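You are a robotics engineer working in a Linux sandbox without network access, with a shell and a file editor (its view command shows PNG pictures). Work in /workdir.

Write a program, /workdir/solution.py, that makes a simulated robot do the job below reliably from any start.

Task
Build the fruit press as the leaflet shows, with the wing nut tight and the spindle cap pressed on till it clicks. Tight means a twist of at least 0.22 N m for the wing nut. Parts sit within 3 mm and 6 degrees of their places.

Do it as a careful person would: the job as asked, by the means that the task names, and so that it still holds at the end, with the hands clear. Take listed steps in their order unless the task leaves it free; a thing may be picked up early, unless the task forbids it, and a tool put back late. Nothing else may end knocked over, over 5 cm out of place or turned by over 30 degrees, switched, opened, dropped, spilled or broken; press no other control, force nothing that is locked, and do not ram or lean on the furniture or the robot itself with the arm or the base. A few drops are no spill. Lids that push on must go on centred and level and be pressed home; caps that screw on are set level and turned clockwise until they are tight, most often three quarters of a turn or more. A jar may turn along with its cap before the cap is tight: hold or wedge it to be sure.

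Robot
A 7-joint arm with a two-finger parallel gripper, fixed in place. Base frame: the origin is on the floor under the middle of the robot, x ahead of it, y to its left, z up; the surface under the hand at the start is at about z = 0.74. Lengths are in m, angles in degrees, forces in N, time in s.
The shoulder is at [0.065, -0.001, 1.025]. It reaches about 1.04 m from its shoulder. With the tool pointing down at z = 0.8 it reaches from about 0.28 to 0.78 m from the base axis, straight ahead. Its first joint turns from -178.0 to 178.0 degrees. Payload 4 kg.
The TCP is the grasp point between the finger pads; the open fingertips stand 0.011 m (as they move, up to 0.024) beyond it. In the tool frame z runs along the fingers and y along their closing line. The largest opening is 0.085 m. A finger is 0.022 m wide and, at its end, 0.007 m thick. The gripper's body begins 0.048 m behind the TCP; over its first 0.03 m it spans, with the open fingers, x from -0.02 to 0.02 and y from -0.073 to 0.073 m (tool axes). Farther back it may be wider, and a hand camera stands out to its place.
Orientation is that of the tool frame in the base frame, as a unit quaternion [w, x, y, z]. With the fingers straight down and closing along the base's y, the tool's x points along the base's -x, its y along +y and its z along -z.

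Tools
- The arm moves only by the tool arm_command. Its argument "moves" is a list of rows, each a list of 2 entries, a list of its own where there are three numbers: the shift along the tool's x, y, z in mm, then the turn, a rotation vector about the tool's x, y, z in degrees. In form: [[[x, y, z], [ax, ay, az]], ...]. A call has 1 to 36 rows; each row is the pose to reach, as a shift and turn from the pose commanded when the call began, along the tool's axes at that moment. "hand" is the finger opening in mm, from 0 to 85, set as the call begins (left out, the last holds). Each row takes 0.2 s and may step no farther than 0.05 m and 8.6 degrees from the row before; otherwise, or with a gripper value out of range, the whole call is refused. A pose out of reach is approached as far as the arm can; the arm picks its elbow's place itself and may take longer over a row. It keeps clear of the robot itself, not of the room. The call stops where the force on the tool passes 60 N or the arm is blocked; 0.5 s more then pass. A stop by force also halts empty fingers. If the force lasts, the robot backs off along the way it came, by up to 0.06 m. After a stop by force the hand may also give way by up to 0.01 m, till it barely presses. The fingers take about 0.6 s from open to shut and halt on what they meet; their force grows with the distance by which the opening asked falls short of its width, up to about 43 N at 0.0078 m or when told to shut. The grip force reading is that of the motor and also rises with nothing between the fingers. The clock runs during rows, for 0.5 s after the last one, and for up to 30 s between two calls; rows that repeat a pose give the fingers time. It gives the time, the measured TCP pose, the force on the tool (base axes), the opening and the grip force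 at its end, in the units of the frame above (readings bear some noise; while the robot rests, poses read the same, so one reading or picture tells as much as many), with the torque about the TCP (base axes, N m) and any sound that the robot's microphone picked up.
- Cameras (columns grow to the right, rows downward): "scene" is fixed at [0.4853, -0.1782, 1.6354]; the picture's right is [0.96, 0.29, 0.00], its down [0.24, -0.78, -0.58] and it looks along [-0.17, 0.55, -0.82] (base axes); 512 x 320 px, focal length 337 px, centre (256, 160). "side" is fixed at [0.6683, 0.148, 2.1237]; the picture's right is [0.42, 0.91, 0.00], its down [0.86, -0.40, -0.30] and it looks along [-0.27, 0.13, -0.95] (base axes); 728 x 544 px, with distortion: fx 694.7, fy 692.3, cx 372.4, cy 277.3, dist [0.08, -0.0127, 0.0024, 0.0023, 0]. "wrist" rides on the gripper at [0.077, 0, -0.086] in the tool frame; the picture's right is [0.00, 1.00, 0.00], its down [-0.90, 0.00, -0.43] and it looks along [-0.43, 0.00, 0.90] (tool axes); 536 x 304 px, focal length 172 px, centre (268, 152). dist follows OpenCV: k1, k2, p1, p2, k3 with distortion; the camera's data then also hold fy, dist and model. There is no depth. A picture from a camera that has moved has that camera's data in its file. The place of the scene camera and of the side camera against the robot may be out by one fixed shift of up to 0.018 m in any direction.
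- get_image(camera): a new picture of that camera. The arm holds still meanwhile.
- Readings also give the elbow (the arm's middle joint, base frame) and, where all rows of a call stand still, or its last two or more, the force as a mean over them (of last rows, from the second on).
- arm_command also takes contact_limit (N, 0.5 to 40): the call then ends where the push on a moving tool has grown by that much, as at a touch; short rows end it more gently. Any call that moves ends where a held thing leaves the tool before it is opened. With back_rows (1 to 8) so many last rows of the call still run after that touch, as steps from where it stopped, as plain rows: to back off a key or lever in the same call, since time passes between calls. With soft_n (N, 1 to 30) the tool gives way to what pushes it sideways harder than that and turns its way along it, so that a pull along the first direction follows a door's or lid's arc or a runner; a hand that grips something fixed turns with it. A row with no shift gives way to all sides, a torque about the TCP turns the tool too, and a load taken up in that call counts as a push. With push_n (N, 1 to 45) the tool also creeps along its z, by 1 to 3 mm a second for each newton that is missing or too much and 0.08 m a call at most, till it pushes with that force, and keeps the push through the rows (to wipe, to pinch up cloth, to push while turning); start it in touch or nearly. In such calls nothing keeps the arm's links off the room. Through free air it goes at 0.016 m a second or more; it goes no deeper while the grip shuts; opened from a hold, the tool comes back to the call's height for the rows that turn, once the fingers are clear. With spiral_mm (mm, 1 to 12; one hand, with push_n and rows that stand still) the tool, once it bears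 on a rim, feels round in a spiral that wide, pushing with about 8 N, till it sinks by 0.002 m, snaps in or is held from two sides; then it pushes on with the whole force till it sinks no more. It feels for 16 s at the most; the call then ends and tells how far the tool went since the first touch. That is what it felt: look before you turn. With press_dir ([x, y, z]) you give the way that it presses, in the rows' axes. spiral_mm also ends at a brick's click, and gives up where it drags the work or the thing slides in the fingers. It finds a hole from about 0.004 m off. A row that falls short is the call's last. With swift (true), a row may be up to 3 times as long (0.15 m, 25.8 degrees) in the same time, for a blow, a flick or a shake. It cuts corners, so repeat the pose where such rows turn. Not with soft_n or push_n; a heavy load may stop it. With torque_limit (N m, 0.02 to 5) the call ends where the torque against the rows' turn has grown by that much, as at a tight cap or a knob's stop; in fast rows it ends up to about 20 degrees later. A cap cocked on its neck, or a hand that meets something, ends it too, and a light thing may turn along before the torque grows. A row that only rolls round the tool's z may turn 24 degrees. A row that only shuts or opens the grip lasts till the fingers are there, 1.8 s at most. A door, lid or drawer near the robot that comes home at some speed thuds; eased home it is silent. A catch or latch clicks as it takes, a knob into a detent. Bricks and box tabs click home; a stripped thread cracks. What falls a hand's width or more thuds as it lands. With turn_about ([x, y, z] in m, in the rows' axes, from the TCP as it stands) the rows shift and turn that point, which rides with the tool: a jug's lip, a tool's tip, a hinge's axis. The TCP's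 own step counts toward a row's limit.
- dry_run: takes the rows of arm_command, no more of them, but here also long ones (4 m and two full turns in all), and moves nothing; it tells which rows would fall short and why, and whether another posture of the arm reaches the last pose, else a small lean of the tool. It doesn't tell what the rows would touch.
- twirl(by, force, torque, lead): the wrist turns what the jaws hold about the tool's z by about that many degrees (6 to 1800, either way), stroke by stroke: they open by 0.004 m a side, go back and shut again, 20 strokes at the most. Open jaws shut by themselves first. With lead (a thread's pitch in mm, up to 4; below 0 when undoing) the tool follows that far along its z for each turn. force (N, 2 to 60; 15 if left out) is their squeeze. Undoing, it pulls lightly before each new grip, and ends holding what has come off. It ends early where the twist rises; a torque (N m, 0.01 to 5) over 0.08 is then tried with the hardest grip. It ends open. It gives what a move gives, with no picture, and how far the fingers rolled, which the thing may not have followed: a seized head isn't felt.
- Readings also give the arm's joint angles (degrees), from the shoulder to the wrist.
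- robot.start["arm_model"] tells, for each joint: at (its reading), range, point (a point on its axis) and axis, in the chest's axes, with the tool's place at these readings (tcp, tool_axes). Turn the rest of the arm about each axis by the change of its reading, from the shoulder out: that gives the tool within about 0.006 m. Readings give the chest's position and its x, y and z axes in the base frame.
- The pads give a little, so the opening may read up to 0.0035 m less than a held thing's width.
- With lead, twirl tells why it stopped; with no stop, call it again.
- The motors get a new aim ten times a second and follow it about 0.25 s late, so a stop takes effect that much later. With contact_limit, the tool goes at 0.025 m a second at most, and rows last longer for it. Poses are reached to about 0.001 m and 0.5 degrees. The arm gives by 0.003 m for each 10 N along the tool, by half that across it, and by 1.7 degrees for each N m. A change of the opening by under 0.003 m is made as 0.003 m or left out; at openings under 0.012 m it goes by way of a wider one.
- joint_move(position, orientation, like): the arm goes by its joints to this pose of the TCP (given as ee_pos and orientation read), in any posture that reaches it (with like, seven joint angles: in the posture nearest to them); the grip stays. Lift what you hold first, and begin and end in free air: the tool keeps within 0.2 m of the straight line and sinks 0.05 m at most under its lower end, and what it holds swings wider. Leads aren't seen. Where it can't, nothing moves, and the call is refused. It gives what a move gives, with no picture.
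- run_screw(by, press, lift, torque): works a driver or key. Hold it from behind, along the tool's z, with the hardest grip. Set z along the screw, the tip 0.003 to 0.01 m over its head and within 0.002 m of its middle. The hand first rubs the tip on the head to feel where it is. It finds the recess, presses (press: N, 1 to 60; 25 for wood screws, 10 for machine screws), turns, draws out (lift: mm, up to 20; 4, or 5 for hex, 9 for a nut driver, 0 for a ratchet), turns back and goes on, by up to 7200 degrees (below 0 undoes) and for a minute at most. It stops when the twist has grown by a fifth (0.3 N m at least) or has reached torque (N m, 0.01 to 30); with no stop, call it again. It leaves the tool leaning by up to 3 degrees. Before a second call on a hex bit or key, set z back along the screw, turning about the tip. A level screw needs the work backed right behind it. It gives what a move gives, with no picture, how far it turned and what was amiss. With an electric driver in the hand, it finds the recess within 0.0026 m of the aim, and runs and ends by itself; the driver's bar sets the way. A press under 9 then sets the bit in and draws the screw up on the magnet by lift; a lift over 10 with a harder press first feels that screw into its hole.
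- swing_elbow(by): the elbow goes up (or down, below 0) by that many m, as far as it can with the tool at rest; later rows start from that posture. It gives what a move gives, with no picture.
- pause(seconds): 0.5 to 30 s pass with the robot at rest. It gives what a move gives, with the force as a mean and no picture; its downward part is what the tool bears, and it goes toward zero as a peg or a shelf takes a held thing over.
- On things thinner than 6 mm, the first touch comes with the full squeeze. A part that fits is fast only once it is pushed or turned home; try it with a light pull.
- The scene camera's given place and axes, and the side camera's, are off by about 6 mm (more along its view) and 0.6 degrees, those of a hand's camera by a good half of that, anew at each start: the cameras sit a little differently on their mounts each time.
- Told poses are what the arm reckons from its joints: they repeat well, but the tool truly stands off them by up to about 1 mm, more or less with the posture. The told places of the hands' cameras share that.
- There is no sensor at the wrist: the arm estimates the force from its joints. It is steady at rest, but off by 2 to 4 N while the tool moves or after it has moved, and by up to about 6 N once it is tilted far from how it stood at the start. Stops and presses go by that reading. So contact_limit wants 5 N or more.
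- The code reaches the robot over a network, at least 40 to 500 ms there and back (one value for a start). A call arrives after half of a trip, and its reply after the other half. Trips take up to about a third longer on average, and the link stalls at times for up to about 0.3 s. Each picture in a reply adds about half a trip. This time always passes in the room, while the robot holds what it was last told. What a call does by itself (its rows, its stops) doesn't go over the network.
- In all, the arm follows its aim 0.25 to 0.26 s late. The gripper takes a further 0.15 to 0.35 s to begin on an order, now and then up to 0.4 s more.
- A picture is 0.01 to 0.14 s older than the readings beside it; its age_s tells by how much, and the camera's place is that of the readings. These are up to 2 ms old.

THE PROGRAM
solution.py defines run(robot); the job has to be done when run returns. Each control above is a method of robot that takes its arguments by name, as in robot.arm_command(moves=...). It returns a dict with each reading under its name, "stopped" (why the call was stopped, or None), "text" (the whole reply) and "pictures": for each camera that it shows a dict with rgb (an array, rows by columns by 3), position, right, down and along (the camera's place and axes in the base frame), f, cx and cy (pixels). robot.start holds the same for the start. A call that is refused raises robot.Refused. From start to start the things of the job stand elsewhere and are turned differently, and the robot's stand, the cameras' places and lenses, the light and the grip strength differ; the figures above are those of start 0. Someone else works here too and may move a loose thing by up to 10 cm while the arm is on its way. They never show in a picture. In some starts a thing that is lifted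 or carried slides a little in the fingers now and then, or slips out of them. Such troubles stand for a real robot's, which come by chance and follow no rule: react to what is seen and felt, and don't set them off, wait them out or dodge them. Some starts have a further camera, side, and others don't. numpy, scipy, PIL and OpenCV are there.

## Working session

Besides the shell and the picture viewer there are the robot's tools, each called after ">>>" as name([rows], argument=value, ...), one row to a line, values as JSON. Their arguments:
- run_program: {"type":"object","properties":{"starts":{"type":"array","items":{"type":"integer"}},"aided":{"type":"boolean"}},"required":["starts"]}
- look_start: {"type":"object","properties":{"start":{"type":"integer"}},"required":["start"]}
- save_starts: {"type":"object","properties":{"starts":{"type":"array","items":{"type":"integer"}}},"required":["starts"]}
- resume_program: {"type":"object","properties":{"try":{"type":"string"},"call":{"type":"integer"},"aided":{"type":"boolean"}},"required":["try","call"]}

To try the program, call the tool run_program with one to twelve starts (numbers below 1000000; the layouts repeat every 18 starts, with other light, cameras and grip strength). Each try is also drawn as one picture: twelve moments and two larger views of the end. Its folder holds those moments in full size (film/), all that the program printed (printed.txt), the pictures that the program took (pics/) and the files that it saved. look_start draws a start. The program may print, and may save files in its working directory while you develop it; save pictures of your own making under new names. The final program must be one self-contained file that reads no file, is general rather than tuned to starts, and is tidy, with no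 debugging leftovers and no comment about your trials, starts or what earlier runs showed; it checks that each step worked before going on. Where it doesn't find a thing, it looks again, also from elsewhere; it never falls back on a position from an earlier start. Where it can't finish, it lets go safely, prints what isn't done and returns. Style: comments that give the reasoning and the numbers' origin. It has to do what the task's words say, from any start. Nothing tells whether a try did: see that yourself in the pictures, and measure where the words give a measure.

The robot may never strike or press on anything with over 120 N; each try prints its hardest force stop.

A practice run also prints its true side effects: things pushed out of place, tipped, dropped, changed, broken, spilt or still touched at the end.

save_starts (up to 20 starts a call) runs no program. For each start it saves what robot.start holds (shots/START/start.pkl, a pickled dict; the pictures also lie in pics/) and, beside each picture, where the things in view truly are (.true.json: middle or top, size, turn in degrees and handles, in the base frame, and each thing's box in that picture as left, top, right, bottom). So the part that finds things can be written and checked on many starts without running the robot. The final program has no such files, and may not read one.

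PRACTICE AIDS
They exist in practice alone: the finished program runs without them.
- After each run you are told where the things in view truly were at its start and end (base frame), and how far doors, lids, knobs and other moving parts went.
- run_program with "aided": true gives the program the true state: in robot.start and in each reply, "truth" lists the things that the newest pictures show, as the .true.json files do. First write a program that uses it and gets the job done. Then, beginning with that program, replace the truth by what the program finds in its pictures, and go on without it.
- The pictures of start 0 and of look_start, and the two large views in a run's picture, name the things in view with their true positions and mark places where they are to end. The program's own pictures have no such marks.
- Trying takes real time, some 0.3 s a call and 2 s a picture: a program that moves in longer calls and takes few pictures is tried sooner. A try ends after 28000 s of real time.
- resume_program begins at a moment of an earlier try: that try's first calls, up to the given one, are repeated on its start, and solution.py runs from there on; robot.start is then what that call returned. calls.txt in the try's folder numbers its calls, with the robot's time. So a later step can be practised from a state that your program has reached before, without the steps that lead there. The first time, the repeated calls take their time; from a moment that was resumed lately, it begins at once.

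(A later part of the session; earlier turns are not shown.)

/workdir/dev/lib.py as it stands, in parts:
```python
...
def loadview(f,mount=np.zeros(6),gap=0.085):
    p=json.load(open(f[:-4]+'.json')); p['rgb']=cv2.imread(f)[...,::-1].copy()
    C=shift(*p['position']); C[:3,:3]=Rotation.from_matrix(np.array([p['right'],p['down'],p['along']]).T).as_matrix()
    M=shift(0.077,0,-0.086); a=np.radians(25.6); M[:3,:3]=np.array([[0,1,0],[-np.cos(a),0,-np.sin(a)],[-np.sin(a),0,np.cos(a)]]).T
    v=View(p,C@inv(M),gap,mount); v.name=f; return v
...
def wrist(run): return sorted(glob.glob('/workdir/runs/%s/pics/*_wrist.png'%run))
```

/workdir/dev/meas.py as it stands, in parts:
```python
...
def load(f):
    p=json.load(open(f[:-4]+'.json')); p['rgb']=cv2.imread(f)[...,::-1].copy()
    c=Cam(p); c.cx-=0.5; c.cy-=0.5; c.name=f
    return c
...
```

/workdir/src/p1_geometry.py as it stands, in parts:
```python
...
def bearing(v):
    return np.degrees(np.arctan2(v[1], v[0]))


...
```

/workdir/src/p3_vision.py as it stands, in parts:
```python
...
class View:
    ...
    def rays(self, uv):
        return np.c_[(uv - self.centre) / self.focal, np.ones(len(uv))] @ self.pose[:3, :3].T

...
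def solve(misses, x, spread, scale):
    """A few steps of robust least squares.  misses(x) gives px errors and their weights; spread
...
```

View /workdir/v/a.png

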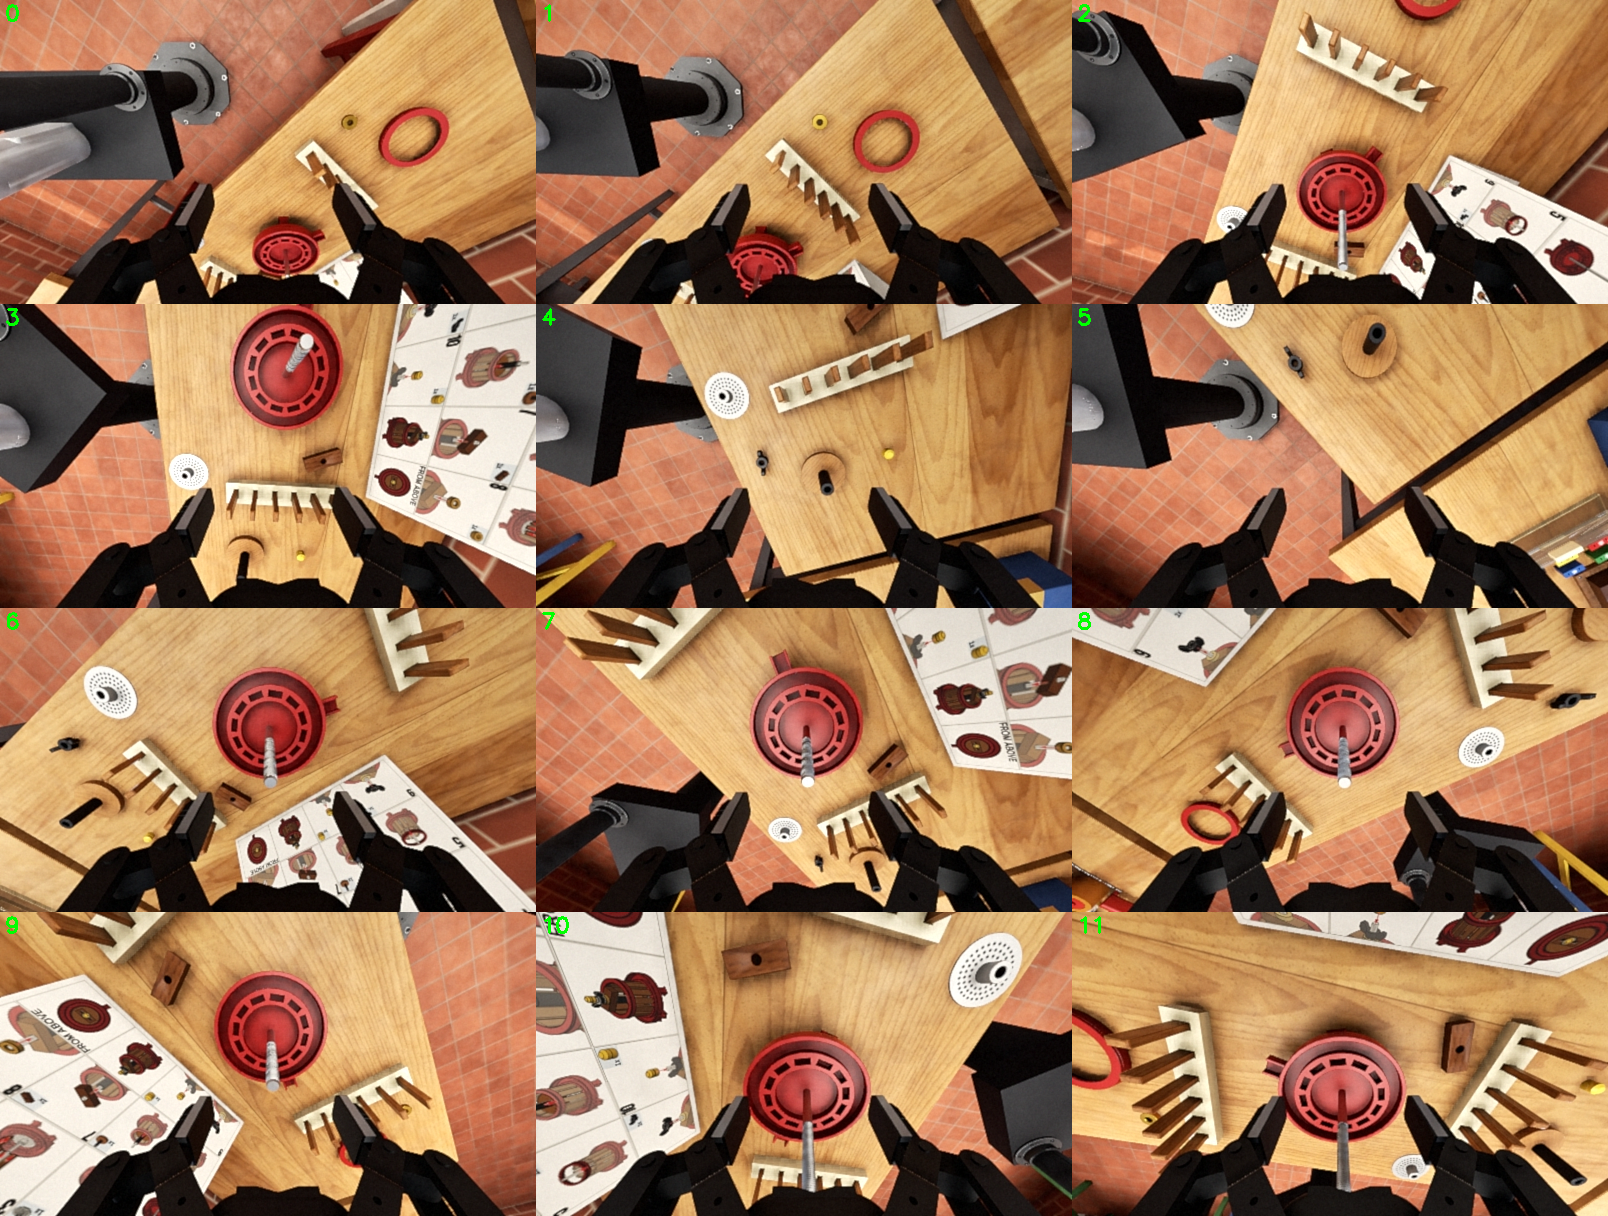

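View /workdir/v/b.png

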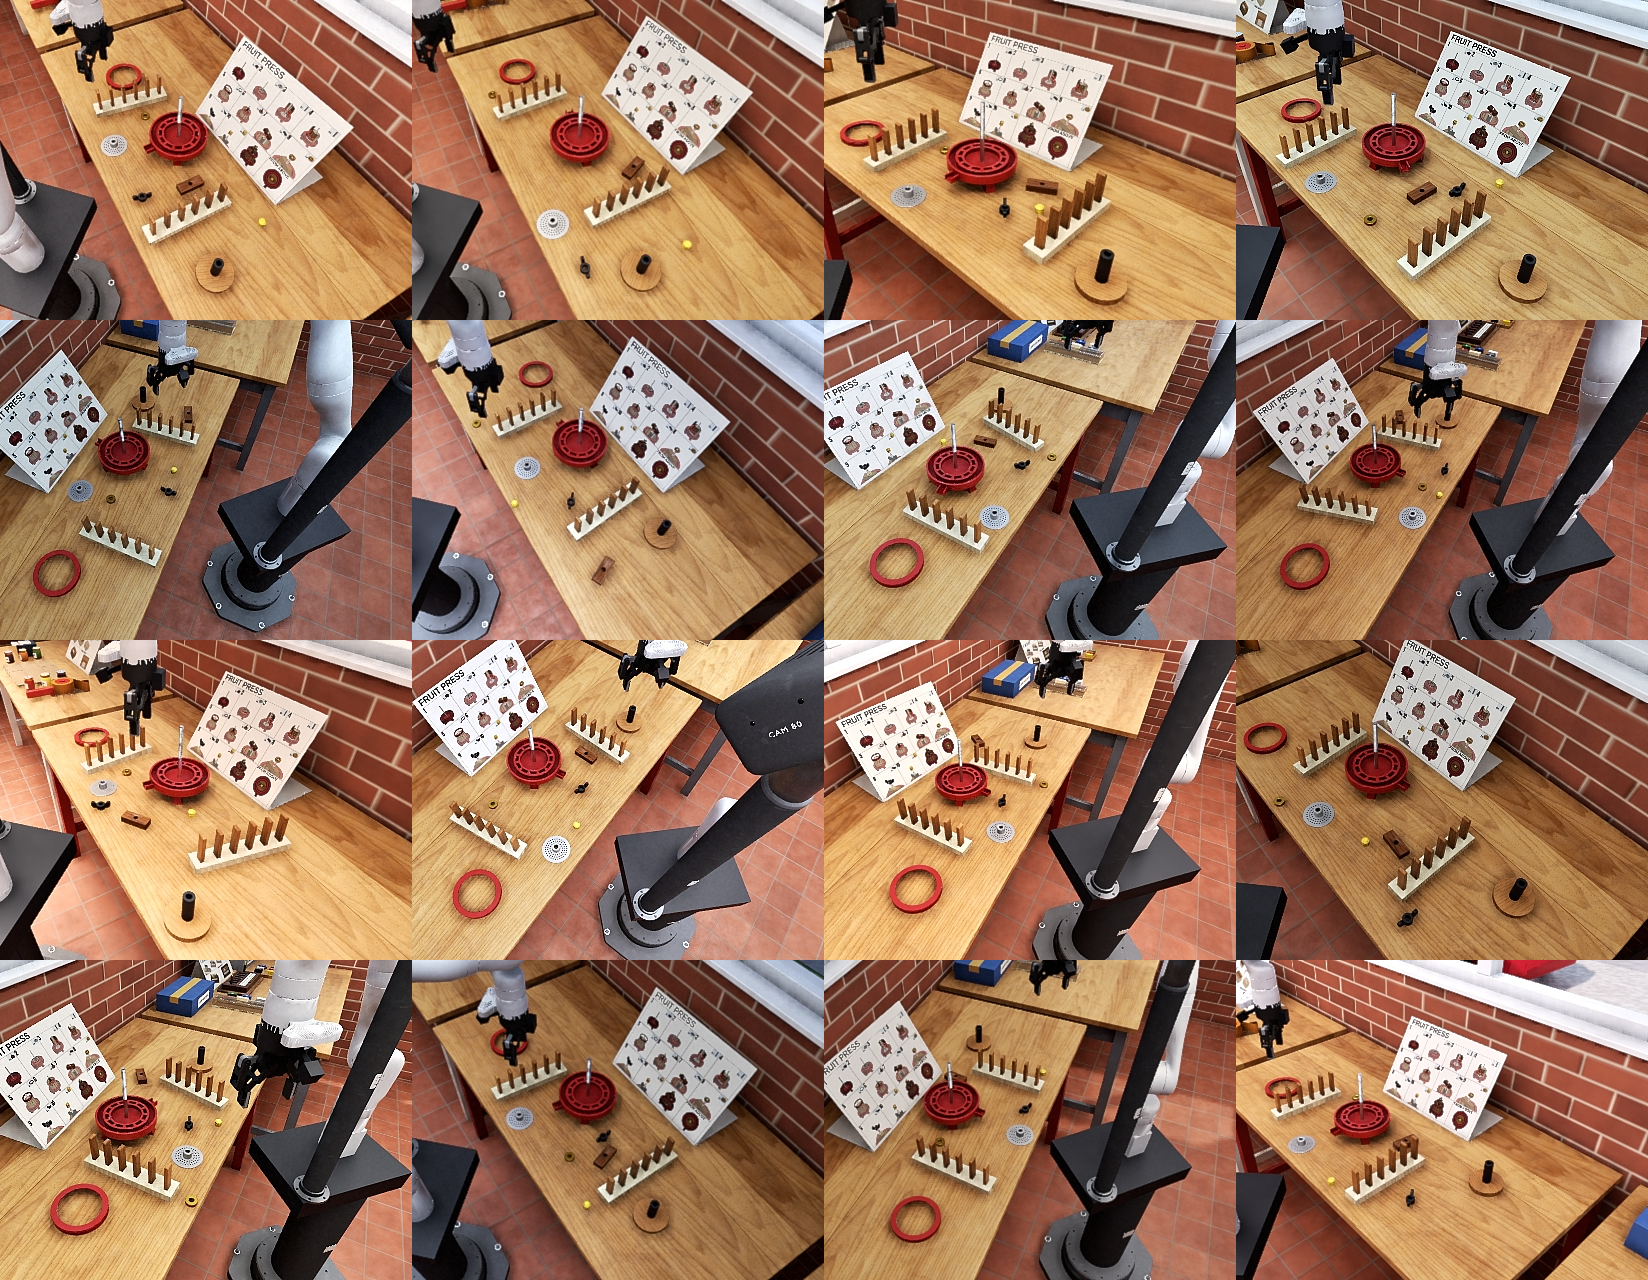

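```bash
cd /workdir/dev && cat > t6.py <<'EOF'
from lib import *
cal=pickle.load(open('cal.pkl','rb'))
m,S=cal[1]; vs=[loadview(f,m) for f in wrist('015_start1')]
def tri(obs):
    A=np.zeros((3,3)); b=np.zeros(3)
    for i,uv in obs:
        d=vs[i].rays(np.array([uv],float))[0]; d/=norm(d); M=np.eye(3)-np.outer(d,d); A+=M; b+=M@vs[i].eye
    return np.linalg.solve(A,b)
A=tri([(2,(376,156)),(6,(383,147)),(8,(133,77)),(9,(243,210)),(10,(164,219))]); B=tri([(3,(366,193)),(4,(406,34)),(6,(236,232)),(7,(417,159)),(9,(83,63)),(11,(489,63))])
print(A,B,norm(A-B),bearing(A-B),S[:3,3])
u=(A-B)/norm(A-B); out=np.cross(u,Z)
for i,uv in ((2,(536,196)),(6,(536,299))):
    d=vs[i].rays(np.array([uv],float))[0]; P=vs[i].eye+d*((A-vs[i].eye)@u)/(d@u); print(P,(P-A)@out,(P-A)[2],np.degrees(np.arctan2((P-A)[2],(P-A)@out)))
# top corners from the scene camera
p=json.load(open('/workdir/shots/1/pics/000_scene.json')); R=np.array([p['right'],p['down'],p['along']])
for uv,C in (((645-412+100,18),A),((757-412+100,88),B),((607-412+100,91),A),((701-412+100,170),B)):
    d=np.r_[(np.array(uv)-[p['cx'],p['cy']])/p['f'],1]@R; n=np.cross(u,out*np.cos(np.radians(58))+Z*np.sin(np.radians(58))); P=p['position']+d*((A-p['position'])@n)/(d@n); print((P-C)@u,(P-C)@out,P[2])
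EOF
python3 t6.py
```

```text
[0.3902 0.7529 0.7465] [0.7084 0.4846 0.748 ] 0.41619656113510906 139.8521550720381 [0.3768 0.5036 0.7403]
[-0.3579 -0.129   1.5838] -1.1565046058483384 0.8373612854240171 144.09377300460667
[0.4731 0.8525 0.9661] 0.1295386957160367 0.21960298224306407 59.46463326023474
0.027323418932001214 0.1617360894040574 1.0051802057224166
0.01276617803226423 0.16992802209903934 1.0199366405589636
0.009015469549568236 0.018889030705169882 0.776647109392513
-0.017212076933164892 0.030106999753895608 0.7962908256726937
```

```bash
cd /workdir && cat runs/015_start1/pics/003_wrist.json 2>/dev/null | head -c 700; ls runs/015_start1/pics | head -12; python3 - <<'EOF'
import pickle,numpy as np
for k in (0,3,5,11,17,23,41):
    s=pickle.load(open('shots/%d/start.pkl'%k,'rb')); m=s['arm_model']; print(k,s['chest position'],m['point'][:2],s['ee_pos'],s['joint angles'])
EOF
tail -30 runs/014_start0/log.txt | cut -c1-260; tail -12 runs/013_start0/log.txt | cut -c1-260
```

```text
000_scene.json
000_scene.png
000_side.json
000_side.png
000_wrist.json
000_wrist.png
002_wrist.json
002_wrist.png
004_wrist.json
004_wrist.png
007_wrist.json
007_wrist.png
0 [0.0001, -0.0, 1.0249] [[0.06, 0.0, -0.1284], [0.0653, -0.0008, 0.0]] [0.1236, 0.4433, 1.0448] [81.4, 19.5, -0.3, 82.9, 0.1, 77.6, 98.3]
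3 [0.0003, 0.0001, 1.0248] [[0.06, 0.0, -0.1284], [0.0644, -0.0031, 0.0]] [0.2988, 0.3496, 1.0582] [54.6, 15.9, -1.1, 85.4, 0.3, 78.7, 124.2]
5 [-0.0001, -0.0, 1.0249] [[0.06, 0.0, -0.1284], [0.0648, -0.0025, 0.0]] [0.2629, 0.4203, 1.0349] [62.5, 22.4, -2.4, 80.4, 1.0, 77.1, 115.0]
11 [-0.0001, 0.0001, 1.0247] [[0.06, 0.0, -0.1284], [0.0654, 0.0004, 0.0]] [0.0286, 0.3753, 1.0848] [94.1, 9.0, -0.5, 89.4, 0.0, 81.6, 85.4]
17 [-0.0, -0.0, 1.025] [[0.06, 0.0, -0.1284], [0.0651, -0.0016, 0.0]] [0.1608, 0.431, 1.0597] [73.0, 18.6, -5.2, 81.5, 1.7, 79.9, 101.8]
23 [0.0001, -0.0001, 1.0248] [[0.06, 0.0, -0.1284], [0.0576, -0.0048, 0.0]] [0.4267, 0.1213, 1.0191] [-26.5, 23.3, -62.7, 96.1, 21.4, 73.9, 139.7]
41 [-0.0001, 0.0, 1.0247] [[0.06, 0.0, -0.1284], [0.0632, -0.0043, 0.0]] [0.38, 0.2585, 1.1194] [36.9, 13.5, -2.4, 77.5, 0.5, 89.1, 140.7]
more 2100.1 0.9473 -0.1 0.03 0.0239 []
more 2108.1 0.9473 -0.2 0.0 0.0239 []
more 2116.1 0.9472 -0.4 0.04 0.0239 []
more 2124.1 0.9472 -3.0 -0.02 0.0239 []
more 2132.1 0.9472 -2.8 0.03 0.0239 []
more 2140.0 0.9471 -3.7 0.01 0.0239 []
more 2148.1 0.9471 -2.2 0.12 0.0239 []
more 2156.0 0.9471 -3.2 -0.01 0.0239 []
more 2164.1 0.947 -3.3 0.08 0.0239 []
more 2172.0 0.947 -3.3 0.04 0.0239 []
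more 2179.8 0.947 -2.0 0.12 0.0239 []
more 2187.8 0.947 -3.4 0.15 0.0239 []
more 2195.5 0.947 -2.8 0.4 0.0239 []
[([0.347, 0.489, 0.901], 135.0, 0, [0.891, 0.911])] [([0.337, 0.479, 0.847], -45.0, 0, [0.74, 0.955])]
more 2199.1 0.947 -3.0 0.41 0.0239 []
[([0.347, 0.489, 0.901], 135.0, 0, [0.891, 0.911])] [([0.337, 0.479, 0.847], -45.0, 0, [0.74, 0.955])]
more 2203.1 0.9471 -3.8 0.59 0.0239 []
[([0.347, 0.489, 0.901], 135.0, 0, [0.891, 0.911])] [([0.337, 0.479, 0.847], -45.0, 0, [0.74, 0.955])]
more 2207.0 0.9472 -2.5 0.55 0.0243 []
[([0.347, 0.489, 0.901], 135.0, 0, [0.891, 0.911])] [([0.337, 0.479, 0.847], -45.0, 0, [0.74, 0.955])]
more 2211.0 0.9473 -2.6 0.54 0.0247 []
[([0.347, 0.489, 0.901], 135.0, 0, [0.891, 0.911])] [([0.337, 0.479, 0.847], -45.0, 0, [0.74, 0.955])]
more 2215.0 0.9475 -0.6 0.53 0.0251 []
[([0.347, 0.489, 0.901], 135.0, 0, [0.891, 0.911])] [([0.337, 0.479, 0.847], -45.0, 0, [0.74, 0.955])]
more 2218.9 0.9476 0.2 0.56 0.0255 []
[([0.347, 0.489, 0.901], 135.0, 0, [0.891, 0.911])] [([0.337, 0.479, 0.847], -45.0, 0, [0.74, 0.955])]
more 2222.8 0.9477 -0.9 0.83 0.0255 []
[([0.347, 0.489, 0.901], 134.0, 0, [0.891, 0.911])] [([0.337, 0.479, 0.847], -45.0, 0, [0.74, 0.955])]
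open t 553.6 [0.3464, 0.4882, 0.9475] F [0.4, -0.7, 0.1] T [0.11, 0.1, -0.02] gap 0.0509 0.1 j7 -99.8 []
[([0.347, 0.489, 0.901], 134.0, 0, [0.891, 0.911])] [([0.337, 0.479, 0.847], -45.0, 0, [0.74, 0.955])]
more 1948.0 t 549.5 [0.347, 0.4881, 0.9492] F [0.7, 0.3, -1.3] T [-0.19, 0.1, -0.01] gap 0.0239 42.6 j7 145.1 []
more 1955.8 t 550.6 [0.3471, 0.4881, 0.9492] F [0.3, -0.1, -1.3] T [-0.04, -0.04, -0.04] gap 0.0239 42.8 j7 137.8 []
more 1963.8 t 551.7 [0.3471, 0.4881, 0.9491] F [0.5, -0.1, -0.3] T [0.12, 0.07, 0.05] gap 0.0239 42.7 j7 130.3 []
more 1972.1 t 552.9 [0.3471, 0.4881, 0.9491] F [0.6, -0.8, -0.6] T [0.07, 0.33, 0.01] gap 0.0239 42.2 j7 122.3 []
more 1980.1 t 554.0 [0.3471, 0.4881, 0.9491] F [0.6, -0.4, -0.4] T [-0.03, 0.05, -0.04] gap 0.0239 42.6 j7 114.8 []
more 1987.9 t 555.2 [0.3471, 0.488, 0.949] F [1.1, -0.1, -0.7] T [-0.22, 0.14, -0.08] gap 0.0239 42.3 j7 107.6 []
more 1995.9 t 556.4 [0.3471, 0.488, 0.949] F [1.4, -1.3, -0.7] T [0.05, 0.26, 0.0] gap 0.0239 42.7 j7 99.6 []
more 2004.1 t 557.5 [0.3471, 0.488, 0.9489] F [0.5, 0.0, -0.6] T [0.02, 0.32, -0.04] gap 0.0239 43.3 j7 92.1 []
more 2012.1 t 558.7 [0.3471, 0.488, 0.9489] F [1.6, 0.3, -0.3] T [-0.29, 0.3, -0.01] gap 0.0239 42.8 j7 84.6 []
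more 2019.7 t 559.8 [0.3471, 0.488, 0.9489] F [-0.4, -0.1, -1.1] T [0.12, 0.06, 0.05] gap 0.0239 42.7 j7 77.4 []
open t 561.1 [0.3471, 0.488, 0.9489] F [0.0, -0.2, -0.8] T [0.02, -0.02, 0.02] gap 0.0505 0.1 j7 76.9 []
[([0.346, 0.489, 0.901], 135.0, 0, [0.891, 0.911])] [([0.337, 0.479, 0.847], -45.0, 0, [0.74, 0.955])]
```

```bash
cd /workdir && cat runs/015_start1/pics/002_wrist.json | tr -d ' \n'; echo; cat runs/015_start1/calls.txt | head -8 | cut -c1-200; grep -h "stopped\|CONTACT\|left" runs/0*/log.txt | cut -c1-330 | sed 's/.*j7 [-0-9.]*//' | sed 's/[0-9.]\+/N/g' | sort | uniq -c | sort -rn | head -20
```

```text
{"position":[-0.0302,0.5985,1.1104],"right":[-0.0548,0.9985,0.0013],"down":[0.953,0.0519,0.2984],"along":[0.298,0.0176,-0.9544],"f":172.4,"cx":268.0,"cy":152.0,"age_s":0.05}
1 1.4 s arm_command
2 1.7 s get_image
3 3.8 s arm_command
4 4.0 s get_image
5 6.1 s arm_command
6 6.3 s get_image
7 8.3 s arm_command
8 8.6 s get_image
     34  ['stopped in row N: CONTACT']
      3  ['stopped in row N: the torque grew by the amount asked; the commanded pose is now the measured one']
      1  ['stopped in row N: the held thing left the tool; the commanded pose is now the measured one']
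```

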